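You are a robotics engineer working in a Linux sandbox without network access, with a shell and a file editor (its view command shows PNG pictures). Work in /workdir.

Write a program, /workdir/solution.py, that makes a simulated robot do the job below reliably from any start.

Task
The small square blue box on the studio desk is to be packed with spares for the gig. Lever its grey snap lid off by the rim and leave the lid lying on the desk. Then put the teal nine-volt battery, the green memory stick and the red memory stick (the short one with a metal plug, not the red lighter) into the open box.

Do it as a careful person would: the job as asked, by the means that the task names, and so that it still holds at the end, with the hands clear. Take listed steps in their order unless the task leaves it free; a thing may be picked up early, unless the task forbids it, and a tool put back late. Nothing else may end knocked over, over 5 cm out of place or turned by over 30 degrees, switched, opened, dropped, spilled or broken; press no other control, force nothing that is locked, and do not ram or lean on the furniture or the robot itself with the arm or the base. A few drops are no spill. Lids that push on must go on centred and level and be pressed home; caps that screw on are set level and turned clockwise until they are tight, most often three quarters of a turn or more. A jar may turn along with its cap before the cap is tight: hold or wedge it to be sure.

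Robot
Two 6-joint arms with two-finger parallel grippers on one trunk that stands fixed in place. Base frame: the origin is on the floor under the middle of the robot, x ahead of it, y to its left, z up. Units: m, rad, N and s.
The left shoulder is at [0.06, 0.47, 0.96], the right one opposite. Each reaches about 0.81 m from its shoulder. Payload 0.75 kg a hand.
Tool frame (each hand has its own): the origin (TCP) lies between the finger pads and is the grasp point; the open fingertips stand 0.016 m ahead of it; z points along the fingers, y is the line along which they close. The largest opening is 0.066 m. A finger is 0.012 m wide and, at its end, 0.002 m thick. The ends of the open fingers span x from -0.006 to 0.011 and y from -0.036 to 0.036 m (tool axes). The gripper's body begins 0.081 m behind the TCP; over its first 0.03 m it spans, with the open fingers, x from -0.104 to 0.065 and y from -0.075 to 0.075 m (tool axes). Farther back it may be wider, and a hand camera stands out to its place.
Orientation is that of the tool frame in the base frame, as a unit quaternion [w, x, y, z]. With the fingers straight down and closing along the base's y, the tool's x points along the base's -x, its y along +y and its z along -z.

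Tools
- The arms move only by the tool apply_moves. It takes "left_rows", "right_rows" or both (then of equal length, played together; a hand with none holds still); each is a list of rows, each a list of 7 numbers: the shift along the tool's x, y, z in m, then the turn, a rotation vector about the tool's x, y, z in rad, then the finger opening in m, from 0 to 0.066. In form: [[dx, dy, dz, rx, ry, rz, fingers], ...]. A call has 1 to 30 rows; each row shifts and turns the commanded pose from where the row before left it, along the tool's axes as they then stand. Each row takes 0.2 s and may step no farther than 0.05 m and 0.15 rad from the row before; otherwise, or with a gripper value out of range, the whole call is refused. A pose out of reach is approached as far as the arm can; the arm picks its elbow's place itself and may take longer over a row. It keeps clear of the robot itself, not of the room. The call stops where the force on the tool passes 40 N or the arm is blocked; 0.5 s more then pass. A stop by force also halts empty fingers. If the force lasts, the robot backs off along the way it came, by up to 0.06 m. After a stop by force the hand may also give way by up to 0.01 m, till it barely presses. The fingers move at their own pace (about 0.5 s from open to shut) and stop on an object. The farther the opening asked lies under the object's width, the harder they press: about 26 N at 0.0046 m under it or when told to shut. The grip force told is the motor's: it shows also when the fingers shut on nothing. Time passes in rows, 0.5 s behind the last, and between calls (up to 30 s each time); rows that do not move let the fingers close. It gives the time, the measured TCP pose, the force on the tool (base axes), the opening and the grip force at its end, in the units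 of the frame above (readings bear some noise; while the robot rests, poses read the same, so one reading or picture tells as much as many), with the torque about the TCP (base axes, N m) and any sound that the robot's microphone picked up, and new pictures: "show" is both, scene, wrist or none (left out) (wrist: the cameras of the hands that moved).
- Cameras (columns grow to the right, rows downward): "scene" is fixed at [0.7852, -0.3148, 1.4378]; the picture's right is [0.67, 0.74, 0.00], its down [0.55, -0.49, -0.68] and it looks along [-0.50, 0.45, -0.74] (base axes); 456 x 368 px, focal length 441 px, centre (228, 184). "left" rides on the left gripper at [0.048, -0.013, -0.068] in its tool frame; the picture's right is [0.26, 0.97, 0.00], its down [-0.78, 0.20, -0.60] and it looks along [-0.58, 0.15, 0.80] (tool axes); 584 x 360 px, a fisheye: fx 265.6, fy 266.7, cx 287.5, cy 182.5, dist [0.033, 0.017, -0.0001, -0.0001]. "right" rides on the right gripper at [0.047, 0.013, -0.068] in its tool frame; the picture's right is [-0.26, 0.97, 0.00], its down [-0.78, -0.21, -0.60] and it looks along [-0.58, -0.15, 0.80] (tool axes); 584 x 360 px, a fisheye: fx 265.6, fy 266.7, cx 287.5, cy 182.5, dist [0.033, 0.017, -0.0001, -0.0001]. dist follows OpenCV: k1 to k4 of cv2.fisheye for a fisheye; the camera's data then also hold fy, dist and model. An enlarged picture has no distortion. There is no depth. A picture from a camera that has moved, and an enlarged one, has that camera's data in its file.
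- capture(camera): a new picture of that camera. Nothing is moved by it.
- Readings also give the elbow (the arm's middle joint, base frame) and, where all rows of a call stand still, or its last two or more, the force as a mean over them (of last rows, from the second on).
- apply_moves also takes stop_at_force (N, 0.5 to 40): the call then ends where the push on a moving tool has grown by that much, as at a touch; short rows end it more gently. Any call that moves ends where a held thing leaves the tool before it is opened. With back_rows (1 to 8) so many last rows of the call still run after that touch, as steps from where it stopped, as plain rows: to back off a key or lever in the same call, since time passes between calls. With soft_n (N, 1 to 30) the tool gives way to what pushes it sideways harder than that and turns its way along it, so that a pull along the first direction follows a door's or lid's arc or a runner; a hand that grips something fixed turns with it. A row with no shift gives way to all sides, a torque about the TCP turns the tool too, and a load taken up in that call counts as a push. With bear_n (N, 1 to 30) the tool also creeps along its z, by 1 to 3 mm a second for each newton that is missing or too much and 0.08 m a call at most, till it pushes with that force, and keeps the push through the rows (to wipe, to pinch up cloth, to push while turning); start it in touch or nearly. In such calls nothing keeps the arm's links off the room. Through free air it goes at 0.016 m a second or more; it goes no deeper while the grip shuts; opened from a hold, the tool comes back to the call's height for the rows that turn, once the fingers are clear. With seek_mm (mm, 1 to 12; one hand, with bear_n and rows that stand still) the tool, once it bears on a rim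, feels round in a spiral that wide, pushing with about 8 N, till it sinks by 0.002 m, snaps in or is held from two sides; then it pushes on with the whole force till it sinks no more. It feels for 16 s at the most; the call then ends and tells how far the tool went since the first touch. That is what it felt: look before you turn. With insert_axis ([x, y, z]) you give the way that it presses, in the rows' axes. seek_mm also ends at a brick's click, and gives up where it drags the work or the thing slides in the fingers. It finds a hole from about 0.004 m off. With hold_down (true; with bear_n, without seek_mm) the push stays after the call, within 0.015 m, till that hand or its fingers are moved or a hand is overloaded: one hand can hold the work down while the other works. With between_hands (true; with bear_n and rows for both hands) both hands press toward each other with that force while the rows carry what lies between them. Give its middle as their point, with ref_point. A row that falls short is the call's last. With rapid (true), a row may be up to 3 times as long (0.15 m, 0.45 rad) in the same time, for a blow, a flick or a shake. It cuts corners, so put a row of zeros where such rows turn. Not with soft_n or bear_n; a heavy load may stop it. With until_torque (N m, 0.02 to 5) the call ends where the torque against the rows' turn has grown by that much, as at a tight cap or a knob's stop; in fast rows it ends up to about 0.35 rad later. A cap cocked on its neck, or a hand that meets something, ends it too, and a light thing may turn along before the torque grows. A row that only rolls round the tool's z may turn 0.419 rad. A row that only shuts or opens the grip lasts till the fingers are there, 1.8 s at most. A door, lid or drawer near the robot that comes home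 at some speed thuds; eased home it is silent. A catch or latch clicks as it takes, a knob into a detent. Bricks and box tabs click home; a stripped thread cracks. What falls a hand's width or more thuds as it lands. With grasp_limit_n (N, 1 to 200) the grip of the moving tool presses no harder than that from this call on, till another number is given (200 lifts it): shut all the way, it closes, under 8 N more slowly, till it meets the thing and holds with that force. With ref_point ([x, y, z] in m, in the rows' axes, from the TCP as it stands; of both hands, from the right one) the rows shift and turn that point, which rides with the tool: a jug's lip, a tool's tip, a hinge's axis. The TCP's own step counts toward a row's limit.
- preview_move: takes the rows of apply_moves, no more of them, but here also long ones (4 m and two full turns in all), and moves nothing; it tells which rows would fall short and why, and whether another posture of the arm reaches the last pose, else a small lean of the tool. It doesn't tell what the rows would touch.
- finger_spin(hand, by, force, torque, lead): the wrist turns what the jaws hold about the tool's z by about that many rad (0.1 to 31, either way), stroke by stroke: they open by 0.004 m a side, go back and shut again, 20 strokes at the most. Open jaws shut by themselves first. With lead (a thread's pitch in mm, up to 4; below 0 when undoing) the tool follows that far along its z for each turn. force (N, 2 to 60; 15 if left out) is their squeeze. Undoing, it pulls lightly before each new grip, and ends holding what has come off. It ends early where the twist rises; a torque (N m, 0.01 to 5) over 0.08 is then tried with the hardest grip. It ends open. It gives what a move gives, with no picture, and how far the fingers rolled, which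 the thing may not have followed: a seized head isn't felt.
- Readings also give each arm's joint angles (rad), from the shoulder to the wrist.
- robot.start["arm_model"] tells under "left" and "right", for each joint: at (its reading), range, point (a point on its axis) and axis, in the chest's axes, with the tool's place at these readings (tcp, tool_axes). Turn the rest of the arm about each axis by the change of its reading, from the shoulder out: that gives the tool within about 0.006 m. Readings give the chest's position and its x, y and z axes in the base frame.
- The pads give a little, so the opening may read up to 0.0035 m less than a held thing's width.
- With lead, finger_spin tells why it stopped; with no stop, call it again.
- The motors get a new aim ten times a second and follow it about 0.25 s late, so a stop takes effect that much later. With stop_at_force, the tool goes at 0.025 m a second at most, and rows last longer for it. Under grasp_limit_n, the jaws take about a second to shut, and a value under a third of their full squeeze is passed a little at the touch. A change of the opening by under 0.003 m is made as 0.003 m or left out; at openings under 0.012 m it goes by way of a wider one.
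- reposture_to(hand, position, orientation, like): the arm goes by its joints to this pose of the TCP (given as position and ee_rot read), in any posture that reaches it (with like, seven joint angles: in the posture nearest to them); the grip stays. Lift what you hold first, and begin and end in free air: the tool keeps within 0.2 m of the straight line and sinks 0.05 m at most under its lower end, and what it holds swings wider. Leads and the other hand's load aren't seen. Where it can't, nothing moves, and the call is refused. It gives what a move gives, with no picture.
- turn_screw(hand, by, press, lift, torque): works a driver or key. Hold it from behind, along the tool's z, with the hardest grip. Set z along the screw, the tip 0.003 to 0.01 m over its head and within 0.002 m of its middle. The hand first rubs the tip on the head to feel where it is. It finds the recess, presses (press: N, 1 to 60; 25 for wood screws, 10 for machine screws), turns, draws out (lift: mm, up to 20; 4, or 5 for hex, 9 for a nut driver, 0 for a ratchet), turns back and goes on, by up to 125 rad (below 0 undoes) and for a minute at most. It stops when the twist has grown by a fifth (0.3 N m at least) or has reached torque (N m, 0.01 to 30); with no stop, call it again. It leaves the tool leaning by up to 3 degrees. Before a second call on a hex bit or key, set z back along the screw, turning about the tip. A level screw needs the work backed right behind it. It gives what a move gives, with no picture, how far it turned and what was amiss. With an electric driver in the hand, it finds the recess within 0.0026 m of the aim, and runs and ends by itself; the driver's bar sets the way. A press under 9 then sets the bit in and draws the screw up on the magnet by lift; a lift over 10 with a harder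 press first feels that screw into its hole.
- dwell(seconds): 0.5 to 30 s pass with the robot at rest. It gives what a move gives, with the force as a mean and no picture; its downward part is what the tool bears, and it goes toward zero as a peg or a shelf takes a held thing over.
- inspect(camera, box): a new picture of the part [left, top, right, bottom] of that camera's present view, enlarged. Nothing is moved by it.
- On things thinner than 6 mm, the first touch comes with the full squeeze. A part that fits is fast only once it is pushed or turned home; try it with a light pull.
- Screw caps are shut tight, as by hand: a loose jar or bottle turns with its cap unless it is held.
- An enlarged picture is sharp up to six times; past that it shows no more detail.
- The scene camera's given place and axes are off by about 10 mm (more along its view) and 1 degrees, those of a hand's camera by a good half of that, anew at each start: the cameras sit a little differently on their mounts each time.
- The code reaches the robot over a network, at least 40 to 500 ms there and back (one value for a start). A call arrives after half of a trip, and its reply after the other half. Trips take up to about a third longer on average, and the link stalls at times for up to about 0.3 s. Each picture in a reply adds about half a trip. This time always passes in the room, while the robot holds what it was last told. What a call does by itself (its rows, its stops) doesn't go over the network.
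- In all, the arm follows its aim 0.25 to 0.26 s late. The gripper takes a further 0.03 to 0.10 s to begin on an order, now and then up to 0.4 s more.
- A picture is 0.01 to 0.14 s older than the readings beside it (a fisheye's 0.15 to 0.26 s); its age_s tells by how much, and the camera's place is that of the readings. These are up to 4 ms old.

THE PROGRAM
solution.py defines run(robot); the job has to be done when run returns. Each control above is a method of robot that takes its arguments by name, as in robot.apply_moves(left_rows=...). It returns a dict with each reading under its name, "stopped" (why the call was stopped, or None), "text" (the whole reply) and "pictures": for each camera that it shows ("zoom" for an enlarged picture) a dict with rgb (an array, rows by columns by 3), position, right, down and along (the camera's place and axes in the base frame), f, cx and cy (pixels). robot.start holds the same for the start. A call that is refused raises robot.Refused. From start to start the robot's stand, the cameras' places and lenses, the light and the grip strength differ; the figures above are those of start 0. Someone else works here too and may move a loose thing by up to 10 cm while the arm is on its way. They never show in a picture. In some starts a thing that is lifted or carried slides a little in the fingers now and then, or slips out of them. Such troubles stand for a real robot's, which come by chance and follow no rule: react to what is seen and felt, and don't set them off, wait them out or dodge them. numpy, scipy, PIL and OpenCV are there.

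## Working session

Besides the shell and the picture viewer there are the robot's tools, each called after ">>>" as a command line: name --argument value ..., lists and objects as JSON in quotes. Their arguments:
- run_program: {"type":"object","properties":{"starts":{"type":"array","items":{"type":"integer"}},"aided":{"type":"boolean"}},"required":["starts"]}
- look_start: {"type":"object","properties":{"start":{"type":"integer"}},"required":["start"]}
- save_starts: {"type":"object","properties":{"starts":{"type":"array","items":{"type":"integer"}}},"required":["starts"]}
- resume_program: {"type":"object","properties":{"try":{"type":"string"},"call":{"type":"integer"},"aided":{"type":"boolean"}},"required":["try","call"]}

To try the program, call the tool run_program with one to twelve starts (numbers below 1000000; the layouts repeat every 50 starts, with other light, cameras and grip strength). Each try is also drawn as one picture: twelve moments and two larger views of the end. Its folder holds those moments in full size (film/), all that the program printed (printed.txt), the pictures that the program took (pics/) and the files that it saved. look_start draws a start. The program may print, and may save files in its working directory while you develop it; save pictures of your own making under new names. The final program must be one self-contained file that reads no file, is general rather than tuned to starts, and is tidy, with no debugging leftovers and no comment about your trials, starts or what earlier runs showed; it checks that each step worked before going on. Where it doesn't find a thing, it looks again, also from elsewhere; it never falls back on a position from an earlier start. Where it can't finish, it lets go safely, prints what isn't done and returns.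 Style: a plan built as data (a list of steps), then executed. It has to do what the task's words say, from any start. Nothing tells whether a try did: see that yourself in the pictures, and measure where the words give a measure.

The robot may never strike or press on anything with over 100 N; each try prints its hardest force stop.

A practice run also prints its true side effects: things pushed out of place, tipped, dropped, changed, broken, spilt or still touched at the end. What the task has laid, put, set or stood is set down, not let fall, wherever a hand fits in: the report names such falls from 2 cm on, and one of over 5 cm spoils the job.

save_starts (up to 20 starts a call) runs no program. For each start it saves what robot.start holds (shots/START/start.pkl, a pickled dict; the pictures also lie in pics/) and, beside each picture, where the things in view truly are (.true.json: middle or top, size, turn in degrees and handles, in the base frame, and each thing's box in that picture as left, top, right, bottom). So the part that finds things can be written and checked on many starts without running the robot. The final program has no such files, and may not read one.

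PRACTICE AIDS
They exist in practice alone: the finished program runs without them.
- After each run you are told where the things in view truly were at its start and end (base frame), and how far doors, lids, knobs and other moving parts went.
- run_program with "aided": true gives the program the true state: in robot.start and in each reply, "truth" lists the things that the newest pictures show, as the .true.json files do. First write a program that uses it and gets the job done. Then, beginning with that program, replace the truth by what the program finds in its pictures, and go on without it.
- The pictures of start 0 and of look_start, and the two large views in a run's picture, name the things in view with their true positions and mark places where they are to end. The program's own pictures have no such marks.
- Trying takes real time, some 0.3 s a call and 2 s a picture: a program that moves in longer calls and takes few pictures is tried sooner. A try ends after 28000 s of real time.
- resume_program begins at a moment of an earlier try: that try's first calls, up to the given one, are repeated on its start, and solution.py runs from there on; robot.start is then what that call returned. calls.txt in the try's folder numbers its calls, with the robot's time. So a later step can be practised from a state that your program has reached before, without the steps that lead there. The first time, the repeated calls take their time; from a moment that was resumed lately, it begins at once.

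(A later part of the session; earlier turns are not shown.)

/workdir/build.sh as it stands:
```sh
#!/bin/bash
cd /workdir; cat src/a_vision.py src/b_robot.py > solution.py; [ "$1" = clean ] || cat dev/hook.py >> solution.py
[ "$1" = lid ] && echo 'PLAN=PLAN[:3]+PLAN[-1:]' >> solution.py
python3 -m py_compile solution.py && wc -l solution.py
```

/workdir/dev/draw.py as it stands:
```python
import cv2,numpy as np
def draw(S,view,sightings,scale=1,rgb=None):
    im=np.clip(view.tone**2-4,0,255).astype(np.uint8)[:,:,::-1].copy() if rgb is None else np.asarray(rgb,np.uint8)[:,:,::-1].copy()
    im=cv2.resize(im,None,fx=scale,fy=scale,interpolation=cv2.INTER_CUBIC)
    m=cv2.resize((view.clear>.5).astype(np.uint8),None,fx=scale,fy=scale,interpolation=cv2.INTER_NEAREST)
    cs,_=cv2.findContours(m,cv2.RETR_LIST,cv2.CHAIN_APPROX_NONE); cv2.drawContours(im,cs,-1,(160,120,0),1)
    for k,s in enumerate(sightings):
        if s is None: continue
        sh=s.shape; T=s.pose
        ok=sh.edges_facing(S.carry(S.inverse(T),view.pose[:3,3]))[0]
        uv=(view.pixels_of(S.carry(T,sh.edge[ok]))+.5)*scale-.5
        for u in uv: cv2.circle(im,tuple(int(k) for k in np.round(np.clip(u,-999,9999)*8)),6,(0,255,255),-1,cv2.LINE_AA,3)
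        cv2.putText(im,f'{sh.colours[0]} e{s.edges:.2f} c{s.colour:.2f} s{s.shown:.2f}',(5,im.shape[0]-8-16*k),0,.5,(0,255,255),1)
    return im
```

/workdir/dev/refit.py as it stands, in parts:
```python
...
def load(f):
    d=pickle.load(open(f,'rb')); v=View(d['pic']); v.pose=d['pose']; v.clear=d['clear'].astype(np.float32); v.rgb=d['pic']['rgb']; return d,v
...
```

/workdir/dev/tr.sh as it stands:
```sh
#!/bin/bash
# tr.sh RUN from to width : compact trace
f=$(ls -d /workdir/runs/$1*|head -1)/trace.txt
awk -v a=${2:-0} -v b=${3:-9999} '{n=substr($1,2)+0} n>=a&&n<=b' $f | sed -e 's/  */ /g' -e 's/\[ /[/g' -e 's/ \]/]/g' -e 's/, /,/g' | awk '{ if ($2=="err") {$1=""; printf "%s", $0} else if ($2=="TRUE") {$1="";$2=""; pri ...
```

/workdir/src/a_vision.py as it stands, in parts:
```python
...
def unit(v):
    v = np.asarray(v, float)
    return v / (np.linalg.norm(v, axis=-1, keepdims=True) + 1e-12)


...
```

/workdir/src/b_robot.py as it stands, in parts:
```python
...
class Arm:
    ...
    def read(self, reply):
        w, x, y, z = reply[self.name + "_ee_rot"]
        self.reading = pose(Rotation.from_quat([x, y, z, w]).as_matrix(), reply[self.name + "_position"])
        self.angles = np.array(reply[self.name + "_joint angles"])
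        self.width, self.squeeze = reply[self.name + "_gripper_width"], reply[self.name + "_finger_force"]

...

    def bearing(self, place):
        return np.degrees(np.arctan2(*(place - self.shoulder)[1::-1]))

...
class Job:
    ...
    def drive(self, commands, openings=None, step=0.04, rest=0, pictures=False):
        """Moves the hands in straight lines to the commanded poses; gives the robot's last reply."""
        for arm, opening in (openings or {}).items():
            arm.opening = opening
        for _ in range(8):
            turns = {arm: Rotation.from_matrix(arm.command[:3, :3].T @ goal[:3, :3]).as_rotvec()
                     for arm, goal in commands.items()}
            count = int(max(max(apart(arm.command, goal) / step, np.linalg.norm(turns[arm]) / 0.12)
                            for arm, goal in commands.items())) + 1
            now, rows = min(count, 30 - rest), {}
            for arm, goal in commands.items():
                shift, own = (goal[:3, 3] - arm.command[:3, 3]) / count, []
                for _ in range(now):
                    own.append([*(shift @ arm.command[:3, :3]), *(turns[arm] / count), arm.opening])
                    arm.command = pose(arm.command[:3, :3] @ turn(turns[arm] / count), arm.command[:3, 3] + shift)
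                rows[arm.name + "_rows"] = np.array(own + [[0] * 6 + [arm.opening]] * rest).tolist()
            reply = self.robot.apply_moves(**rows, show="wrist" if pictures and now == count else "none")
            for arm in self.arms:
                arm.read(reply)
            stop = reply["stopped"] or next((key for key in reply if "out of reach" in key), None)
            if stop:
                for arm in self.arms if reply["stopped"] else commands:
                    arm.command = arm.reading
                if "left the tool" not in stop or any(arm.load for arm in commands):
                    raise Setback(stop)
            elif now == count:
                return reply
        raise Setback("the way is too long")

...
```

>>> run_program --starts '[30,31,32,33,34,35,36,37]' --aided true

```text
start 30: the program ran to its end; ended at 155 s after 99 calls; force stops 0; side effects: none; picture: runs/072_start30/film.png
truly, at the start (base frame, m): ear plug box middle [0.49, 0.13, 0.771], turned -90.0 degrees; nine volt battery middle [0.53, -0.09, 0.792], turned -90.0 degrees; memory stick middle [0.476, -0.03, 0.787], turned -90.0 degrees; memory stick middle [0.566, -0.02, 0.787], turned -90.0 degrees; ear plug box lid middle [0.49, 0.13, 0.803], turned -90.0 degrees; white adapter lead middle [0.565, 0.077, 0.759]; usb plug middle [0.566, 0.07, 0.754], turned 80.0 degrees; video adapter middle [0.62, 0.165, 0.755], turned 76.0 degrees; laptop lid middle [0.526, -0.141, 0.78], turned to -0.0 degrees (shut 0.0, open 103.0); loose usb cable middle [0.66, 0.181, 0.755]; jack plug middle [0.622, 0.056, 0.754], turned 13.0 degrees; laptop middle [0.533, -0.141, 0.761], turned -86.0 degrees; usb plug middle [0.677, 0.315, 0.754], turned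 -62.0 degrees; usb plug middle [0.674, 0.031, 0.754], turned 38.0 degrees
truly, at the end (base frame, m): ear plug box middle [0.49, 0.132, 0.771], turned -89.0 degrees; nine volt battery middle [0.406, 0.112, 0.758], turned -32.0 degrees; memory stick middle [0.476, -0.03, 0.787], turned -90.0 degrees; memory stick middle [0.566, -0.02, 0.787], turned -90.0 degrees; white adapter lead middle [0.565, 0.077, 0.759]; usb plug middle [0.566, 0.07, 0.754], turned 80.0 degrees; ear plug box lid middle [0.502, 0.264, 0.761], turned -102.0 degrees; jack plug middle [0.622, 0.056, 0.754], turned 13.0 degrees; video adapter middle [0.62, 0.165, 0.755], turned 76.0 degrees; laptop lid middle [0.526, -0.141, 0.78], turned to -0.0 degrees (shut 0.0, open 103.0); laptop middle [0.533, -0.141, 0.761], turned -86.0 degrees; first g key middle [0.51, -0.498, 0.855], turned to -0.0 degrees (shut 0.0, open 4.0); loose usb cable middle [0.66, 0.181, 0.755]; first a key middle [0.51, -0.52, 0.855], turned to -0.0 degrees (shut 0.0, open 4.0); first b key middle [0.515, -0.544, 0.856], turned to -0.0 degrees (shut 0.0, open 4.0); first a sharp key middle [0.534, -0.531, 0.865], turned to -0.0 degrees (shut 0.0, open 6.0)
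truly, parts that move: laptop lid turns from 0 (shut) to 103 (open) degrees: -0 at the start, -0 to -0 on the way, -0 at the end; kick fader slides from 0 (shut) to 80 (open) mm: -0 at the start, -0 to -0 on the way, -0 at the end; snare fader slides from 0 (shut) to 80 (open) mm: -0 at the start, -0 to -0 on the way, -0 at the end; hats fader slides from 0 (shut) to 80 (open) mm: -0 at the start, -0 to -0 on the way, -0 at the end; first g key turns from 0 (shut) to 4 (open) degrees: -0 at the start, -0 to -0 on the way, -0 at the end; first a key turns from 0 (shut) to 4 (open) degrees: -0 at the start, -0 to -0 on the way, -0 at the end; first b key turns from 0 (shut) to 4 (open) degrees: -0 at the start, -0 to -0 on the way, -0 at the end; first a sharp key turns from 0 (shut) to 6 (open) degrees: -0 at the start, -0 to -0 on the way, -0 at the end
ached as far as the arm can
put the battery into the box: left hand out of reach, approached as far as the arm can
put the battery into the box: left hand out of reach, approached as far as the arm can
put the battery into the box: left hand out of reach, approached as far as the arm can
put the battery into the box: left hand out of reach, approached as far as the arm can
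put the green memory stick into the box: left hand out of reach, approached as far as the arm can
put the green memory stick into the box: left hand out of reach, approached as far as the arm can
put the green memory stick into the box: left hand out of reach, approached as far as the arm can
put the green memory stick into the box: left hand out of reach, approached as far as the arm can
put the green memory stick into the box: left hand out of reach, approached as far as the arm can
put the green memory stick into the box: left hand out of reach, approached as far as the arm can
put the green memory stick into the box: left hand out of reach, approached as far as the arm can
put the green memory stick into the box: left hand out of reach, approached as far as the arm can
put the green memory stick into the box: left hand out of reach, approached as far as the arm can
put the red memory stick into the box: left hand out of reach, approached as far as the arm can
put the red memory stick into the box: left hand out of reach, approached as far as the arm can
put the red memory stick into the box: left hand out of reach, approached as far as the arm can
put the red memory stick into the box: left hand out of reach, approached as far as the arm can
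put the red memory stick into the box: left hand out of reach, approached as far as the arm can
put the red memory stick into the box: left hand out of reach, approached as far as the arm can
put the red memory stick into the box: left hand out of reach, approached as far as the arm can
put the red memory stick into the box: left hand out of reach, approached as far as the arm can
put the red memory stick into the box: left hand out of reach, approached as far as the arm can
take the hands clear: left hand out of reach, approached as far as the arm can
take the hands clear: left hand out of reach, approached as far as the arm can
take the hands clear: left hand out of reach, approached as far as the arm can
Not done: put the battery into the box; put the green memory stick into the box; put the red memory stick into the box; take the hands clear

start 31: the program ran to its end; ended at 223 s after 101 calls; force stops 0; side effects: none; picture: runs/072_start31/film.png
truly, at the start (base frame, m): ear plug box middle [0.39, 0.08, 0.771], turned -90.0 degrees; nine volt battery middle [0.43, -0.14, 0.792], turned -90.0 degrees; memory stick middle [0.376, -0.08, 0.787], turned -90.0 degrees; memory stick middle [0.466, -0.07, 0.787], turned -90.0 degrees; ear plug box lid middle [0.39, 0.08, 0.803], turned -90.0 degrees; laptop lid middle [0.426, -0.191, 0.78], turned to -0.0 degrees (shut 0.0, open 103.0); laptop middle [0.433, -0.191, 0.761], turned -86.0 degrees; white adapter lead middle [0.465, 0.027, 0.759]; usb plug middle [0.466, 0.02, 0.754], turned 80.0 degrees; video adapter middle [0.52, 0.115, 0.755], turned 76.0 degrees; loose usb cable middle [0.559, 0.132, 0.755]; jack plug middle [0.522, 0.006, 0.754], turned 13.0 degrees; usb plug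 middle [0.577, 0.266, 0.754], turned -62.0 degrees; usb plug middle [0.574, -0.019, 0.754], turned 38.0 degrees
truly, at the end (base frame, m): ear plug box middle [0.389, 0.074, 0.771], turned -91.0 degrees; nine volt battery middle [0.389, 0.072, 0.762], turned -1.0 degrees; memory stick middle [0.39, 0.076, 0.783], turned -42.0 degrees; memory stick middle [0.391, 0.076, 0.775], turned -43.0 degrees; laptop lid middle [0.426, -0.191, 0.78], turned to -0.0 degrees (shut 0.0, open 103.0); ear plug box lid middle [0.403, 0.206, 0.761], turned -91.0 degrees; kick fader middle [0.364, -0.498, 0.815], slid to -0.0 (shut 0.0, open 0.08); laptop middle [0.433, -0.191, 0.761], turned -86.0 degrees; first f key middle [0.414, -0.524, 0.856], turned to -0.0 degrees (shut 0.0, open 4.0); snare fader middle [0.364, -0.533, 0.815], slid to -0.0 (shut 0.0, open 0.08); first g key middle [0.41, -0.548, 0.855], turned to -0.0 degrees (shut 0.0, open 4.0); red keyboard octave down button middle [0.525, -0.471, 0.88], slid to -0.0 (shut 0.0, open 0.002); first a key middle [0.41, -0.57, 0.855], turned to -0.0 degrees (shut 0.0, open 4.0); hats fader middle [0.364, -0.567, 0.815], slid to -0.0 (shut 0.0, open 0.08); first b key middle [0.415, -0.594, 0.856], turned to -0.0 degrees (shut 0.0, open 4.0); bass fader middle [0.364, -0.602, 0.815], slid to -0.0 (shut 0.0, open 0.08)
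truly, parts that move: laptop lid turns from 0 (shut) to 103 (open) degrees: -0 at the start, -0 to -0 on the way, -0 at the end; kick fader slides from 0 (shut) to 80 (open) mm: -0 at the start, -0 to -0 on the way, -0 at the end; first f key turns from 0 (shut) to 4 (open) degrees: -0 at the start, -0 to -0 on the way, -0 at the end; snare fader slides from 0 (shut) to 80 (open) mm: -0 at the start, -0 to -0 on the way, -0 at the end; first f sharp key turns from 0 (shut) to 6 (open) degrees: -0 at the start, -0 to -0 on the way, -0 at the end; first g key turns from 0 (shut) to 4 (open) degrees: -0 at the start, -0 to -0 on the way, -0 at the end; first g sharp key turns from 0 (shut) to 6 (open) degrees: -0 at the start, -0 to -0 on the way, -0 at the end; first a key turns from 0 (shut) to 4 (open) degrees: -0 at the start, -0 to -0 on the way, -0 at the end
put the green memory stick into the box: the green memory stick has moved
Done.

start 32: the program ran to its end; ended at 356 s after 185 calls; force stops 0; side effects: none; picture: runs/072_start32/film.png
truly, at the start (base frame, m): ear plug box middle [0.44, 0.13, 0.771], turned -90.0 degrees; nine volt battery middle [0.48, -0.09, 0.792], turned -90.0 degrees; memory stick middle [0.426, -0.03, 0.787], turned -90.0 degrees; memory stick middle [0.516, -0.02, 0.787], turned -90.0 degrees; laptop lid middle [0.476, -0.141, 0.78], turned to -0.0 degrees (shut 0.0, open 103.0); laptop middle [0.483, -0.141, 0.761], turned -86.0 degrees; ear plug box lid middle [0.44, 0.13, 0.803], turned -90.0 degrees; white adapter lead middle [0.515, 0.077, 0.759]; usb plug middle [0.516, 0.07, 0.754], turned 80.0 degrees; jack plug middle [0.572, 0.056, 0.754], turned 13.0 degrees; usb plug middle [0.624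, 0.031, 0.754], turned 38.0 degrees; kick fader middle [0.414, -0.448, 0.815], slid to -0.0 (shut 0.0, open 0.08); video adapter middle [0.57, 0.165, 0.755], turned 76.0 degrees; usb hub lead middle [0.678, -0.176, 0.754]; first f key middle [0.464, -0.474, 0.856], turned to -0.0 degrees (shut 0.0, open 4.0); snare fader middle [0.414, -0.483, 0.815], slid to -0.0 (shut 0.0, open 0.08)
truly, at the end (base frame, m): ear plug box middle [0.445, 0.132, 0.771], turned -86.0 degrees; nine volt battery middle [0.444, 0.133, 0.762], turned -172.0 degrees; memory stick middle [0.448, 0.131, 0.783], turned -124.0 degrees; memory stick middle [0.445, 0.134, 0.775], turned -135.0 degrees; ear plug box lid middle [0.445, 0.266, 0.761], turned -94.0 degrees; first f key middle [0.464, -0.474, 0.856], turned to -0.0 degrees (shut 0.0, open 4.0); first g key middle [0.46, -0.498, 0.855], turned to -0.0 degrees (shut 0.0, open 4.0); first f sharp key middle [0.484, -0.486, 0.865], turned to -0.0 degrees (shut 0.0, open 6.0); first a key middle [0.46, -0.52, 0.855], turned to -0.0 degrees (shut 0.0, open 4.0); first g sharp key middle [0.484, -0.509, 0.865], turned to -0.0 degrees (shut 0.0, open 6.0); laptop lid middle [0.476, -0.141, 0.78], turned to -0.0 degrees (shut 0.0, open 103.0); red keyboard octave down button middle [0.575, -0.421, 0.88], slid to -0.0 (shut 0.0, open 0.002); first b key middle [0.465, -0.544, 0.856], turned to -0.0 degrees (shut 0.0, open 4.0); bass fader middle [0.414, -0.552, 0.815], slid to -0.0 (shut 0.0, open 0.08); laptop middle [0.483, -0.141, 0.761], turned -86.0 degrees; keys fader middle [0.414, -0.586, 0.815], slid to -0.0 (shut 0.0, open 0.08)
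truly, parts that move: laptop lid turns from 0 (shut) to 103 (open) degrees: -0 at the start, -0 to -0 on the way, -0 at the end; kick fader slides from 0 (shut) to 80 (open) mm: -0 at the start, -0 to -0 on the way, -0 at the end; first f key turns from 0 (shut) to 4 (open) degrees: -0 at the start, -0 to -0 on the way, -0 at the end; snare fader slides from 0 (shut) to 80 (open) mm: -0 at the start, -0 to -0 on the way, -0 at the end; red keyboard octave down button slides from 0 (shut) to 2 (open) mm: -0 at the start, -0 to -0 on the way, -0 at the end; first g key turns from 0 (shut) to 4 (open) degrees: -0 at the start, -0 to -0 on the way, -0 at the end; first f sharp key turns from 0 (shut) to 6 (open) degrees: -0 at the start, -0 to -0 on the way, -0 at the end; hats fader slides from 0 (shut) to 80 (open) mm: -0 at the start, -0 to -0 on the way, -0 at the end
put the battery into the box: the battery is not where it was
put the red memory stick into the box: the red memory stick slipped out of the fingers
Done.

start 33: the program ran to its end; ended at 197 s after 97 calls; force stops 0; side effects: none; picture: runs/072_start33/film.png
truly, at the start (base frame, m): ear plug box middle [0.44, 0.03, 0.771], turned -90.0 degrees; nine volt battery middle [0.48, -0.19, 0.792], turned -90.0 degrees; memory stick middle [0.426, -0.13, 0.787], turned -90.0 degrees; memory stick middle [0.516, -0.12, 0.787], turned -90.0 degrees; ear plug box lid middle [0.44, 0.03, 0.803], turned -90.0 degrees; laptop lid middle [0.476, -0.241, 0.78], turned to -0.0 degrees (shut 0.0, open 103.0); laptop middle [0.483, -0.241, 0.761], turned -86.0 degrees; white adapter lead middle [0.515, -0.023, 0.759]; usb plug middle [0.516, -0.03, 0.754], turned 80.0 degrees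; video adapter middle [0.57, 0.065, 0.755], turned 76.0 degrees; jack plug middle [0.572, -0.044, 0.754], turned 13.0 degrees; loose usb cable middle [0.61, 0.081, 0.755]; kick fader middle [0.414, -0.548, 0.815], slid to -0.0 (shut 0.0, open 0.08); usb plug middle [0.624, -0.069, 0.754], turned 38.0 degrees; usb plug middle [0.627, 0.215, 0.754], turned -62.0 degrees; first f key middle [0.464, -0.574, 0.856], turned to -0.0 degrees (shut 0.0, open 4.0)
truly, at the end (base frame, m): ear plug box middle [0.43, 0.015, 0.771], turned -90.0 degrees; nine volt battery middle [0.433, 0.016, 0.762], turned -8.0 degrees; memory stick middle [0.432, 0.018, 0.783], turned -41.0 degrees; memory stick middle [0.433, 0.017, 0.775], turned -41.0 degrees; laptop lid middle [0.476, -0.241, 0.78], turned to -0.0 degrees (shut 0.0, open 103.0); laptop middle [0.483, -0.241, 0.761], turned -86.0 degrees; ear plug box lid middle [0.445, 0.148, 0.761], turned -94.0 degrees; kick fader middle [0.414, -0.548, 0.815], slid to -0.0 (shut 0.0, open 0.08); first f key middle [0.464, -0.574, 0.856], turned to -0.0 degrees (shut 0.0, open 4.0); snare fader middle [0.414, -0.583, 0.815], slid to -0.0 (shut 0.0, open 0.08); first g key middle [0.46, -0.598, 0.855], turned to -0.0 degrees (shut 0.0, open 4.0); hats fader middle [0.414, -0.617, 0.815], slid to -0.0 (shut 0.0, open 0.08); first a key middle [0.46, -0.62, 0.855], turned to -0.0 degrees (shut 0.0, open 4.0); first b key middle [0.465, -0.644, 0.856], turned to -0.0 degrees (shut 0.0, open 4.0); bass fader middle [0.414, -0.652, 0.815], slid to -0.0 (shut 0.0, open 0.08); red keyboard hold button middle [0.576, -0.581, 0.88], slid to -0.0 (shut 0.0, open 0.002)
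truly, parts that move: laptop lid turns from 0 (shut) to 103 (open) degrees: -0 at the start, -0 to -0 on the way, -0 at the end; kick fader slides from 0 (shut) to 80 (open) mm: -0 at the start, -0 to -0 on the way, -0 at the end; first f key turns from 0 (shut) to 4 (open) degrees: -0 at the start, -0 to -0 on the way, -0 at the end; snare fader slides from 0 (shut) to 80 (open) mm: -0 at the start, -0 to -0 on the way, -0 at the end; first f sharp key turns from 0 (shut) to 6 (open) degrees: -0 at the start, -0 to -0 on the way, -0 at the end; first g key turns from 0 (shut) to 4 (open) degrees: -0 at the start, -0 to -0 on the way, -0 at the end; hats fader slides from 0 (shut) to 80 (open) mm: -0 at the start, -0 to -0 on the way, -0 at the end; first g sharp key turns from 0 (shut) to 6 (open) degrees: -0 at the start, -0 to -0 on the way, -0 at the end
Done.

start 34: the program ran to its end; ended at 277 s after 167 calls; force stops 0; side effects: none; picture: runs/072_start34/film.png
truly, at the start (base frame, m): ear plug box middle [0.44, 0.08, 0.771], turned -90.0 degrees; nine volt battery middle [0.48, -0.14, 0.792], turned -90.0 degrees; memory stick middle [0.426, -0.08, 0.787], turned -90.0 degrees; memory stick middle [0.516, -0.07, 0.787], turned -90.0 degrees; ear plug box lid middle [0.44, 0.08, 0.803], turned -90.0 degrees; laptop lid middle [0.476, -0.191, 0.78], turned to -0.0 degrees (shut 0.0, open 103.0); laptop middle [0.483, -0.191, 0.761], turned -86.0 degrees; white adapter lead middle [0.515, 0.027, 0.759]; usb plug middle [0.516, 0.02, 0.754], turned 80.0 degrees; video adapter middle [0.57, 0.115, 0.755], turned 76.0 degrees; jack plug middle [0.572, 0.006, 0.754], turned 13.0 degrees; loose usb cable middle [0.609, 0.132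, 0.755]; usb plug middle [0.624, -0.019, 0.754], turned 38.0 degrees; kick fader middle [0.414, -0.498, 0.815], slid to -0.0 (shut 0.0, open 0.08)
truly, at the end (base frame, m): ear plug box middle [0.441, 0.071, 0.771], turned -89.0 degrees; nine volt battery middle [0.44, 0.073, 0.762], turned 180.0 degrees; memory stick middle [0.442, 0.069, 0.783], turned -129.0 degrees; memory stick middle [0.442, 0.071, 0.775], turned -130.0 degrees; ear plug box lid middle [0.435, 0.195, 0.761], turned -94.0 degrees; laptop lid middle [0.476, -0.191, 0.78], turned to -0.0 degrees (shut 0.0, open 103.0); first f key middle [0.464, -0.524, 0.856], turned to -0.0 degrees (shut 0.0, open 4.0); laptop middle [0.483, -0.191, 0.761], turned -86.0 degrees; first g key middle [0.46, -0.548, 0.855], turned to -0.0 degrees (shut 0.0, open 4.0); first f sharp key middle [0.484, -0.536, 0.865], turned to -0.0 degrees (shut 0.0, open 6.0); first g sharp key middle [0.484, -0.559, 0.865], turned to -0.0 degrees (shut 0.0, open 6.0); first a sharp key middle [0.484, -0.581, 0.865], turned to -0.0 degrees (shut 0.0, open 6.0); video adapter middle [0.57, 0.115, 0.755], turned 76.0 degrees; usb plug middle [0.627, 0.266, 0.754], turned -62.0 degrees; white adapter lead middle [0.515, 0.027, 0.759]; loose usb cable middle [0.609, 0.132, 0.755]
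truly, parts that move: laptop lid turns from 0 (shut) to 103 (open) degrees: -0 at the start, -0 to -0 on the way, -0 at the end; kick fader slides from 0 (shut) to 80 (open) mm: -0 at the start, -0 to -0 on the way, -0 at the end; snare fader slides from 0 (shut) to 80 (open) mm: -0 at the start, -0 to -0 on the way, -0 at the end; hats fader slides from 0 (shut) to 80 (open) mm: -0 at the start, -0 to -0 on the way, -0 at the end; red keyboard octave down button slides from 0 (shut) to 2 (open) mm: -0 at the start, -0 to -0 on the way, -0 at the end; bass fader slides from 0 (shut) to 80 (open) mm: -0 at the start, -0 to -0 on the way, -0 at the end; keys fader slides from 0 (shut) to 80 (open) mm: -0 at the start, -0 to -0 on the way, -0 at the end; first f key turns from 0 (shut) to 4 (open) degrees: -0 at the start, -0 to -0 on the way, -0 at the end
put the battery into the box: the battery has moved
Done.

start 35: the program ran to its end; ended at 215 s after 120 calls; force stops 0; side effects: none; picture: runs/072_start35/film.png
truly, at the start (base frame, m): ear plug box middle [0.39, 0.08, 0.771], turned -90.0 degrees; nine volt battery middle [0.43, -0.14, 0.792], turned -90.0 degrees; memory stick middle [0.376, -0.08, 0.787], turned -90.0 degrees; memory stick middle [0.466, -0.07, 0.787], turned -90.0 degrees; ear plug box lid middle [0.39, 0.08, 0.803], turned -90.0 degrees; laptop lid middle [0.426, -0.191, 0.78], turned to -0.0 degrees (shut 0.0, open 103.0); laptop middle [0.433, -0.191, 0.761], turned -86.0 degrees; white adapter lead middle [0.465, 0.027, 0.759]; video adapter middle [0.52, 0.115, 0.755], turned 76.0 degrees; usb plug middle [0.466, 0.02, 0.754], turned 80.0 degrees; loose usb cable middle [0.559, 0.132, 0.755]; jack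 plug middle [0.522, 0.006, 0.754], turned 13.0 degrees; usb plug middle [0.574, -0.019, 0.754], turned 38.0 degrees; usb plug middle [0.577, 0.266, 0.754], turned -62.0 degrees; kick fader middle [0.364, -0.498, 0.815], slid to -0.0 (shut 0.0, open 0.08); usb hub lead middle [0.628, -0.226, 0.754]
truly, at the end (base frame, m): ear plug box middle [0.384, 0.085, 0.771], turned -90.0 degrees; nine volt battery middle [0.383, 0.084, 0.762], turned 178.0 degrees; memory stick middle [0.386, 0.089, 0.783], turned -40.0 degrees; memory stick middle [0.384, 0.085, 0.775], turned -40.0 degrees; ear plug box lid middle [0.382, 0.213, 0.761], turned -89.0 degrees; laptop lid middle [0.426, -0.191, 0.78], turned to -0.0 degrees (shut 0.0, open 103.0); kick fader middle [0.364, -0.498, 0.815], slid to -0.0 (shut 0.0, open 0.08); laptop middle [0.433, -0.191, 0.761], turned -86.0 degrees; first f key middle [0.414, -0.524, 0.856], turned to -0.0 degrees (shut 0.0, open 4.0); snare fader middle [0.364, -0.533, 0.815], slid to -0.0 (shut 0.0, open 0.08); first g key middle [0.41, -0.548, 0.855], turned to -0.0 degrees (shut 0.0, open 4.0); red keyboard octave down button middle [0.525, -0.471, 0.88], slid to -0.0 (shut 0.0, open 0.002); first g sharp key middle [0.434, -0.559, 0.865], turned to -0.0 degrees (shut 0.0, open 6.0); first a key middle [0.41, -0.57, 0.855], turned to -0.0 degrees (shut 0.0, open 4.0); hats fader middle [0.364, -0.567, 0.815], slid to -0.0 (shut 0.0, open 0.08); first a sharp key middle [0.434, -0.581, 0.865], turned to -0.0 degrees (shut 0.0, open 6.0)
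truly, parts that move: laptop lid turns from 0 (shut) to 103 (open) degrees: -0 at the start, -0 to -0 on the way, -0 at the end; kick fader slides from 0 (shut) to 80 (open) mm: -0 at the start, -0 to -0 on the way, -0 at the end; first f key turns from 0 (shut) to 4 (open) degrees: -0 at the start, -0 to -0 on the way, -0 at the end; snare fader slides from 0 (shut) to 80 (open) mm: -0 at the start, -0 to -0 on the way, -0 at the end; first f sharp key turns from 0 (shut) to 6 (open) degrees: -0 at the start, -0 to -0 on the way, -0 at the end; first g key turns from 0 (shut) to 4 (open) degrees: -0 at the start, -0 to -0 on the way, -0 at the end; first g sharp key turns from 0 (shut) to 6 (open) degrees: -0 at the start, -0 to -0 on the way, -0 at the end; first a key turns from 0 (shut) to 4 (open) degrees: -0 at the start, -0 to -0 on the way, -0 at the end
Done.

start 36: the program ran to its end; ended at 342 s after 177 calls; force stops 0; side effects: none; picture: runs/072_start36/film.png
truly, at the start (base frame, m): ear plug box middle [0.44, 0.13, 0.771], turned -90.0 degrees; nine volt battery middle [0.48, -0.09, 0.792], turned -90.0 degrees; memory stick middle [0.426, -0.03, 0.787], turned -90.0 degrees; memory stick middle [0.516, -0.02, 0.787], turned -90.0 degrees; ear plug box lid middle [0.44, 0.13, 0.803], turned -90.0 degrees; laptop lid middle [0.476, -0.141, 0.78], turned to -0.0 degrees (shut 0.0, open 103.0); laptop middle [0.483, -0.141, 0.761], turned -86.0 degrees; white adapter lead middle [0.515, 0.077, 0.759]; usb plug middle [0.516, 0.07, 0.754], turned 80.0 degrees; video adapter middle [0.57, 0.165, 0.755], turned 76.0 degrees; loose usb cable middle [0.609, 0.182, 0.755]; jack plug middle [0.572, 0.056, 0.754], turned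 13.0 degrees; usb plug middle [0.627, 0.316, 0.754], turned -62.0 degrees; kick fader middle [0.414, -0.448, 0.815], slid to -0.0 (shut 0.0, open 0.08); usb plug middle [0.624, 0.031, 0.754], turned 38.0 degrees; red keyboard octave down button middle [0.575, -0.421, 0.88], slid to -0.0 (shut 0.0, open 0.002)
truly, at the end (base frame, m): ear plug box middle [0.451, 0.124, 0.771], turned -87.0 degrees; nine volt battery middle [0.448, 0.126, 0.762], turned -176.0 degrees; memory stick middle [0.453, 0.126, 0.783], turned -126.0 degrees; memory stick middle [0.457, 0.123, 0.775], turned -125.0 degrees; ear plug box lid middle [0.45, 0.249, 0.761], turned -92.0 degrees; snare fader middle [0.414, -0.483, 0.815], slid to -0.0 (shut 0.0, open 0.08); hats fader middle [0.414, -0.517, 0.815], slid to -0.0 (shut 0.0, open 0.08); laptop lid middle [0.476, -0.141, 0.78], turned to -0.0 degrees (shut 0.0, open 103.0); red keyboard octave down button middle [0.575, -0.421, 0.88], slid to -0.0 (shut 0.0, open 0.002); bass fader middle [0.414, -0.552, 0.815], slid to -0.0 (shut 0.0, open 0.08); laptop middle [0.483, -0.141, 0.761], turned -86.0 degrees; second c key middle [0.465, -0.564, 0.856], turned to -0.0 degrees (shut 0.0, open 4.0); keys fader middle [0.414, -0.586, 0.815], slid to -0.0 (shut 0.0, open 0.08); second d key middle [0.461, -0.588, 0.855], turned to -0.0 degrees (shut 0.0, open 4.0); second e key middle [0.466, -0.612, 0.856], turned to -0.0 degrees (shut 0.0, open 4.0); red keyboard cutoff knob middle [0.557, -0.559, 0.886], turned to 108.0 degrees (shut 0.0, open 270.0)
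truly, parts that move: laptop lid turns from 0 (shut) to 103 (open) degrees: -0 at the start, -0 to -0 on the way, -0 at the end; kick fader slides from 0 (shut) to 80 (open) mm: -0 at the start, -0 to -0 on the way, -0 at the end; red keyboard octave down button slides from 0 (shut) to 2 (open) mm: -0 at the start, -0 to -0 on the way, -0 at the end; first f key turns from 0 (shut) to 4 (open) degrees: -0 at the start, -0 to -0 on the way, -0 at the end; snare fader slides from 0 (shut) to 80 (open) mm: -0 at the start, -0 to -0 on the way, -0 at the end; first g key turns from 0 (shut) to 4 (open) degrees: -0 at the start, -0 to -0 on the way, -0 at the end; hats fader slides from 0 (shut) to 80 (open) mm: -0 at the start, -0 to -0 on the way, -0 at the end; first a key turns from 0 (shut) to 4 (open) degrees: -0 at the start, -0 to -0 on the way, -0 at the end
put the battery into the box: the battery has moved
put the battery into the box: stopped in row 6 (left hand): the held thing left the tool; the commanded pose is now the measured one
Done.

start 37: the program ran to its end; ended at 190 s after 100 calls; force stops 0; side effects: none; picture: runs/072_start37/film.png
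truly, at the start (base frame, m): ear plug box middle [0.44, 0.03, 0.771], turned -90.0 degrees; nine volt battery middle [0.48, -0.19, 0.792], turned -90.0 degrees; memory stick middle [0.426, -0.13, 0.787], turned -90.0 degrees; memory stick middle [0.516, -0.12, 0.787], turned -90.0 degrees; ear plug box lid middle [0.44, 0.03, 0.803], turned -90.0 degrees; laptop lid middle [0.476, -0.241, 0.78], turned to -0.0 degrees (shut 0.0, open 103.0); laptop middle [0.483, -0.241, 0.761], turned -86.0 degrees; white adapter lead middle [0.515, -0.023, 0.759]; usb plug middle [0.516, -0.03, 0.754], turned 80.0 degrees; video adapter middle [0.57, 0.065, 0.755], turned 76.0 degrees; jack plug middle [0.572, -0.044, 0.754], turned 13.0 degrees; loose usb cable middle [0.61, 0.081, 0.755]; usb plug middle [0.624, -0.069, 0.754], turned 38.0 degrees; usb plug middle [0.627, 0.215, 0.754], turned -62.0 degrees; loose audio cable middle [0.702, 0.058, 0.763]
truly, at the end (base frame, m): ear plug box middle [0.442, 0.017, 0.771], turned -90.0 degrees; nine volt battery middle [0.448, 0.014, 0.762], turned -21.0 degrees; memory stick middle [0.443, 0.016, 0.783], turned -44.0 degrees; memory stick middle [0.445, 0.01, 0.775], turned -42.0 degrees; laptop lid middle [0.476, -0.241, 0.78], turned to -0.0 degrees (shut 0.0, open 103.0); laptop middle [0.483, -0.241, 0.761], turned -86.0 degrees; ear plug box lid middle [0.438, 0.148, 0.761], turned -91.0 degrees; first f key middle [0.464, -0.574, 0.856], turned to -0.0 degrees (shut 0.0, open 4.0); first f sharp key middle [0.484, -0.586, 0.865], turned to -0.0 degrees (shut 0.0, open 6.0); red keyboard octave down button middle [0.575, -0.521, 0.88], slid to -0.0 (shut 0.0, open 0.002); hats fader middle [0.414, -0.617, 0.815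], slid to -0.0 (shut 0.0, open 0.08); first g sharp key middle [0.484, -0.609, 0.865], turned to -0.0 degrees (shut 0.0, open 6.0); first a sharp key middle [0.484, -0.631, 0.865], turned to -0.0 degrees (shut 0.0, open 6.0); bass fader middle [0.414, -0.652, 0.815], slid to -0.0 (shut 0.0, open 0.08); usb plug middle [0.627, 0.215, 0.754], turned -62.0 degrees; white adapter lead middle [0.515, -0.023, 0.759]
truly, parts that move: laptop lid turns from 0 (shut) to 103 (open) degrees: -0 at the start, -0 to -0 on the way, -0 at the end; kick fader slides from 0 (shut) to 80 (open) mm: -0 at the start, -0 to -0 on the way, -0 at the end; snare fader slides from 0 (shut) to 80 (open) mm: -0 at the start, -0 to -0 on the way, -0 at the end; first g key turns from 0 (shut) to 4 (open) degrees: -0 at the start, -0 to -0 on the way, -0 at the end; red keyboard octave down button slides from 0 (shut) to 2 (open) mm: -0 at the start, -0 to -0 on the way, -0 at the end; hats fader slides from 0 (shut) to 80 (open) mm: -0 at the start, -0 to -0 on the way, -0 at the end; first a key turns from 0 (shut) to 4 (open) degrees: -0 at the start, -0 to -0 on the way, -0 at the end; first f key turns from 0 (shut) to 4 (open) degrees: -0 at the start, -0 to -0 on the way, -0 at the end
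put the red memory stick into the box: the red memory stick has moved
Done.
```

```bash
cd /workdir && head -8 runs/072_start30/printed.txt; dev/tr.sh 072_start30 38 75 220 | grep -v -e wide -e near | head -90
```

```text
put the battery into the box: the battery has moved
put the battery into the box: left hand out of reach, approached as far as the arm can
put the battery into the box: left hand out of reach, approached as far as the arm can
put the battery into the box: left hand out of reach, approached as far as the arm can
put the battery into the box: left hand out of reach, approached as far as the arm can
put the battery into the box: left hand out of reach, approached as far as the arm can
put the battery into the box: left hand out of reach, approached as far as the arm can
put the battery into the box: left hand out of reach, approached as far as the arm can

[39] l 423,185,953 lag -3,0,2 w60.3 f0 F13 err 1,-1,0
[39] == pass_over battery
[39] == survey
[40] l 421,170,952 lag -2,4,3 w60.3 f0 F20 err -1,2,-0
[41] == pick right battery Grip(angle=0,pitch=64)
[42] l 298,302,987 lag 2,-1,-2 w60.3 f0 F15 err -2,2,-0
[43] r 473,-96,889 lag -3,-5,-1 w48.1 f0 F19 err -2,-3,-1
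[44] r 504,-87,856 lag -5,-2,-2 w48.1 f0 F18 err -3,-3,-6
[45] r 519,-82,832 lag -4,2,1 w48.1 f0 F20 err 1,2,-0
[46] r 524,-85,817 lag -3,-1,2 w48.1 f0 F22 err 0,-2,-1
[47] r 529,-82,807 lag -3,2,3 w48.1 f0 F23 err 0,0,-0
  T  battery [531,-90,792] y-90 t0
[49] r 530,-83,807 lag -2,1,3 w25.0 f28 F20
  T  battery [533,-89,817] y-90 t0
[50] r 532,-82,833 lag -4,-3,-24 w25.0 f28 F9 err 2,1,1
  T  battery [411,80,819] y-32 t2
[51] r 408,85,831 lag 2,-1,2 w25.0 f28 F25 err 3,0,1
 v051_036 BATTERY hand e0.85 c0.82 s0.91 at 410,88,809 yaw60 lean3 d 0,-0,0
  T  battery [408,81,772] y-32 t2
[52] r 405,86,785 lag 3,1,5 w25.0 f27 F8 err 0,1,-1
  T  battery [409,81,760] y-32 t3
[53] r 405,87,772 lag 4,3,9 w25.0 f28 F8 err 0,1,1
  T  battery [410,82,759] y-32 t3
[54] r 406,87,771 lag 4,4,15 w25.0 f28 F9 err 1,2,6
[54] == let_go right
  T  battery [410,82,758] y-32 t0
[55] r 406,87,769 lag 5,3,13 w32.9 f0 F12
[56] r 407,91,840 lag -1,-4,-26 w32.9 f0 F9 err 1,4,2
[56] == pick left battery Grip(angle=180,pitch=88)
[57] r 408,93,882 lag -1,-3,-26 w32.9 f0 F11 err 1,2,4
[58] r 301,-301,987 lag 1,1,-3 w32.9 f0 F14 err 1,-1,-1
[59] l 410,94,880 lag 1,5,3 w48.2 f0 F22 err 0,3,1
  T  battery [406,112,758] y-32 t0
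[60] l 408,99,823 lag 1,0,7 w48.2 f0 F4 err -2,4,-2
[60] == recover
[61] l 412,94,878 lag -1,1,-18 w48.2 f0 F8 err 4,-5,1
[61] == pick left battery Grip(angle=0,pitch=88)
[62] STOP left hand out of reach,approached as far as the arm can
[62] l 410,106,883 lag 0,0,0 w48.2 f0 F21
[62] == recover
[62] == pick left battery Grip(angle=0,pitch=88)
[63] STOP left hand out of reach,approached as far as the arm can
[63] l 410,106,883 lag 0,0,0 w48.2 f0 F26
[63] == recover
[63] == pick left battery Grip(angle=0,pitch=88)
[64] STOP left hand out of reach,approached as far as the arm can
[64] l 408,106,883 lag 0,0,0 w48.2 f0 F24
[64] == recover
[64] == pick left battery Grip(angle=0,pitch=88)
[65] STOP left hand out of reach,approached as far as the arm can
[65] l 407,105,883 lag 0,0,0 w48.2 f0 F15
[65] == recover
[65] == pick left battery Grip(angle=0,pitch=88)
[66] STOP left hand out of reach,approached as far as the arm can
[66] l 406,103,883 lag 0,0,0 w48.2 f0 F25
[66] == recover
[66] == pick left battery Grip(angle=0,pitch=88)
[67] STOP left hand out of reach,approached as far as the arm can
[67] l 405,103,883 lag 0,0,0 w48.2 f0 F13
[67] == recover
[67] == pick left battery Grip(angle=0,pitch=88)
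[68] STOP left hand out of reach,approached as far as the arm can
[68] l 404,102,883 lag 0,0,0 w48.2 f0 F13
[68] == recover
[68] == pick left battery Grip(angle=0,pitch=88)
[69] STOP left hand out of reach,approached as far as the arm can
[69] l 403,102,884 lag 0,0,0 w48.2 f0 F17
[69] == recover
[71] STOP left hand out of reach,approached as far as the arm can
[71] l 402,101,884 lag 0,0,0 w48.2 f0 F25
[71] == recover
[73] STOP left hand out of reach,approached as far as the arm can
[73] l 402,101,884 lag 0,0,0 w48.2 f0 F25
[73] == recover
[75] STOP left hand out of reach,approached as far as the arm can
[75] l 400,101,885 lag 0,0,0 w60.3 f0 F15
[75] == recover
```

View /workdir/runs/072_start30/film.png

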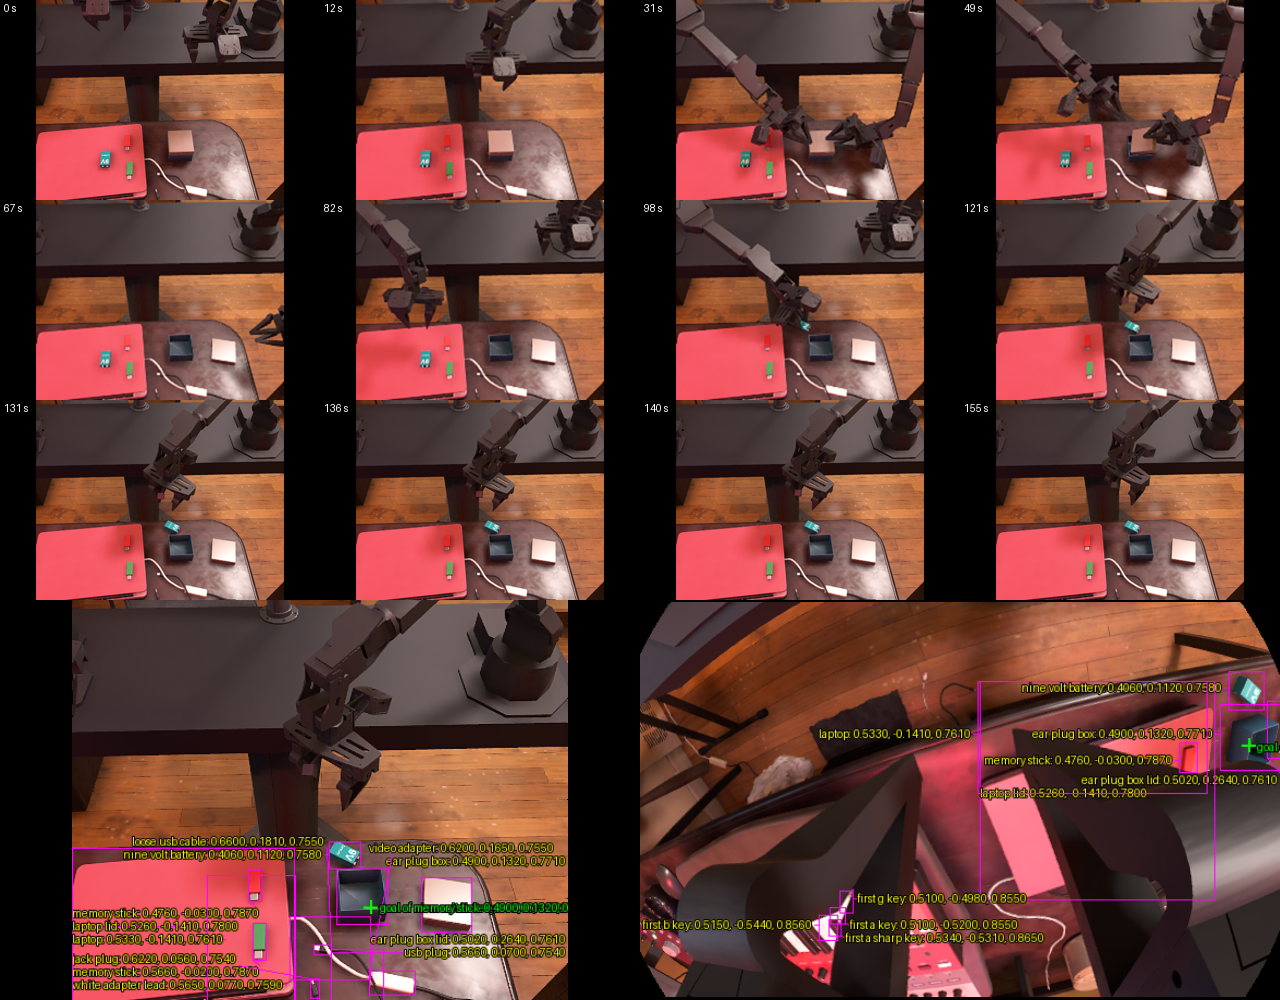

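```bash
cd /workdir && python3 - <<'E'
import pickle,numpy as np
s=pickle.load(open('shots/30/start.pkl','rb'))
for a in('left','right'):
    print(a,np.round(s['arm_model'][a]['range'],2).tolist(), s[a+'_joint angles'])
E
ls runs/072_start30 | head -20; sed -n 60,66p runs/072_start30/calls.txt | cut -c1-400; sed -n 1,80p dev/hook.py
```

```text
left [[-3.05, 3.05], [-1.82, 1.22], [0.0, 0.0], [0.03, 3.11], [-3.05, 3.05], [-1.83, 2.2], [-3.05, 3.05]] [0.714, 0.157, 0.0, 1.546, -0.002, 1.45, 0.712]
right [[-3.05, 3.05], [-1.82, 1.22], [0.0, 0.0], [0.03, 3.11], [-3.05, 3.05], [-1.83, 2.2], [-3.05, 3.05]] [1.075, 0.449, 0.0, 0.906, 0.0, 1.799, 1.075]
bare008.png
bare038.png
bare041.png
calls.txt
film
film.png
pics
printed.txt
solution.py
state022.pkl
trace.txt
v004_001_SHUT_BOX.jpg
v004_001_SHUT_BOX.pkl
v004_002_OPEN_BOX.jpg
v004_002_OPEN_BOX.pkl
v006_003_SHUT_BOX.jpg
v006_003_SHUT_BOX.pkl
v006_004_OPEN_BOX.jpg
v006_004_OPEN_BOX.pkl
v006_005_BATTERY.jpg
60 115.6 s apply_moves
61 117.7 s apply_moves
62 121.4 s apply_moves
63 122.5 s apply_moves
64 123.5 s apply_moves
65 124.6 s apply_moves
66 125.7 s apply_moves


# ======== development hook
import sys as _sys, pickle as _pk, time as _tm
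_sys.path.insert(0,'/workdir/dev')
from draw import draw as _draw
np.set_printoptions(precision=1,suppress=True,linewidth=200)
class _NS: pass
_S=_NS(); _S.carry=carry; _S.inverse=inverse
_log=open('trace.txt','w'); _st=dict(n=0,k=0,truth='')
def _p(*a): print(f"[{_st['n']}]",*a,file=_log,flush=True)
def _i(v): return ','.join(f'{k*1e3:.0f}' for k in v)
class _Robot:
    def __init__(s,r): s.r=r; s.start=r.start; s.Refused=r.Refused
    def __getattr__(s,name):
        def f(**kw):
            r=getattr(s.r,name)(**kw); _st['n']+=1
            _st['F']={a:r.get(a+'_ft_force') for a in('left','right')}
            if r.get('heard') or r.get('stopped'): _p('   HEARD',r.get('heard'),r.get('stopped'))
            if r.get('truth'):
                ts=[f"{t['name'].split()[-1]} {np.round(np.array(t['centre'])*1e3).astype(int).tolist()} y{t['yaw']:.0f} t{t['tilt']}" for t in r['truth'] if t['name'][:4] in('ear ','nine','memo')]
                new=[t for t in ts if t not in _st['truth']]
                if new: _p('      TRUE',' | '.join(new)); _st['truth']=ts
            return r
        return f
def _wrap(name):
    f=getattr(Job,name)
    def g(self,*a,**k):
        _p('==',name,*[getattr(x,'name',x if isinstance(x,Grip) else '') for x in a]); return f(self,*a,**k)
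    setattr(Job,name,g)
for _n in 'survey close_in spring_snap slide_lid lift_off_lip lever_up lay_lid pick let_go pass_over lower_into_box look_into_box recover'.split():
    if hasattr(Job,_n): _wrap(_n)
_drive=Job.drive
def _d(self,commands,*a,**k):
    r={}
    try: r=_drive(self,commands,*a,**k); return r
    except Setback as e: _p('   STOP',e); raise
    finally: _p('  ',' '.join(f"{x.name[0]} {_i(x.reading[:3,3])} lag {_i((x.reading-x.command)[:3,3])} w{x.width*1e3:.1f} f{x.squeeze:.0f} F{np.linalg.norm(_st['F'][x.name]):.0f}" for x in commands))
Job.drive=_d
_go=Job.go
def _g(self,goals,*a,**k):
    r=_go(self,goals,*a,**k)
    _p('      err',*[_i((x.tool-g)[:3,3]) for x,g in goals.items()])
    return r
Job.go=_g
_bs=best_sighting
def best_sighting(view,shape,guesses,spread):
    s=_bs(view,shape,guesses,spread); _st['k']+=1
    name=[k for k,v in globals().items() if v is shape][0]
    tag=f"v{_st['n']:03d}_{_st['k']:03d}_{name}"
    if s is not None:
        _p(f"      {tag} {'near' if spread is NEAR else 'hand' if spread is IN_HAND else 'inbox' if spread is IN_BOX else 'wide'} e{s.edges:.2f} c{s.colour:.2f} s{s.shown:.2f} at {_i(s.pose[:3,3])} yaw{heading(s.pose):.0f} lean{lean(s.pose):.0f} d {_i((s.pose-guesses[0])[:3,3])}")
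    cv2.imwrite(tag+'.jpg',_draw(_S,view,[s],1,view.rgb),[cv2.IMWRITE_JPEG_QUALITY,88])
    _pk.dump(dict(pic=view.pic,pose=view.pose,clear=view.clear>.5,shape=name,guesses=guesses,spread=tuple(spread),got=s and s[1:]),open(tag+'.pkl','wb'))
    return s
_vi=View.__init__
def _v(self,picture): _vi(self,picture); self.rgb=picture['rgb']; self.pic=picture
View.__init__=_v
_fm=fit_mount
def fit_mount(shots,nominal):
    T,q=_fm(shots,nominal); _p('   mount',(T-nominal)[:3,3]*1e3,round(q,2)); return T,q
_bd=bare_desk
def bare_desk(s):
    b=_bd(s); _st['k']+=1
    ims=[np.clip(v.sample(np.asarray(v.rgb,np.float32),v.pixels_of(x.pose[:3,3]+DESK_PATCH))*v.sample(v.clear,v.pixels_of(x.pose[:3,3]+DESK_PATCH))[...,None],0,255).astype(np.uint8)[:,:,::-1] for v,x in s]
    cv2.imwrite(f"bare{_st['n']:03d}.png",np.hstack([cv2.cvtColor((b*255).astype(np.uint8),cv2.COLOR_GRAY2BGR)]+ims)); return b
_sl=Job.slide_lid
def _s(self,wedge,pusher):
    fix=lambda x:(x.pose,x.edges)
    _pk.dump(dict(n=_st['n'],arms=[(a.command,a.opening,a.mount,a.level) for a in self.arms],desk=self.desk,boxes=[wedge.box.pose,pusher.box.pose],rot=pusher.rotation),open(f"state{_st['n']:03d}.pkl",'wb'))
    return _sl(self,wedge,pusher)
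Job.slide_lid=_s
_run=run
def run(robot):
    pics=robot.start.get('pictures') or {}; robot.start['pictures']=pics
    for c in('left','right'):
        if c not in pics: pics[c]=robot.capture(camera=c)['pictures'][c]
    t=_tm.process_time(); _run(_Robot(robot)); _p('cpu',_tm.process_time()-t)
```

```bash
cd /workdir && python3 - <<'E'
p='src/b_robot.py'
s=open(p).read()
s=s.replace('''    def bearing(self, place):
''','''    def turn_to(self, goal):
        """The turn from the command to the goal, in the tool's axes; the long way round where the wrist would jam."""
        short = Rotation.from_matrix(self.command[:3, :3].T @ goal[:3, :3]).as_rotvec()
        about_up = self.command[2, :3] @ short
        jams = abs(about_up) > 1 and abs(self.side * self.angles[6] + about_up) > np.pi
        return short - 2 * np.pi * unit(short) * jams

    def bearing(self, place):
''',1)
s=s.replace('''            turns = {arm: Rotation.from_matrix(arm.command[:3, :3].T @ goal[:3, :3]).as_rotvec()
                     for arm, goal in commands.items()}
''','''            turns = {arm: arm.turn_to(goal) for arm, goal in commands.items()}
''',1)
open(p,'w').write(s)
E
./build.sh; dev/tr.sh 072_start32 0 999 200 | grep -v -e wide -e near | grep -n -B12 -A25 -m1 "slip\|STOP" | head -5; grep -n "== recover" runs/072_start32/trace.txt runs/072_start36/trace.txt
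```

```text
1385 solution.py
runs/072_start32/trace.txt:186:[65] == recover
runs/072_start32/trace.txt:399:[138] == recover
runs/072_start36/trace.txt:182:[64] == recover
runs/072_start36/trace.txt:207:[73] == recover
```

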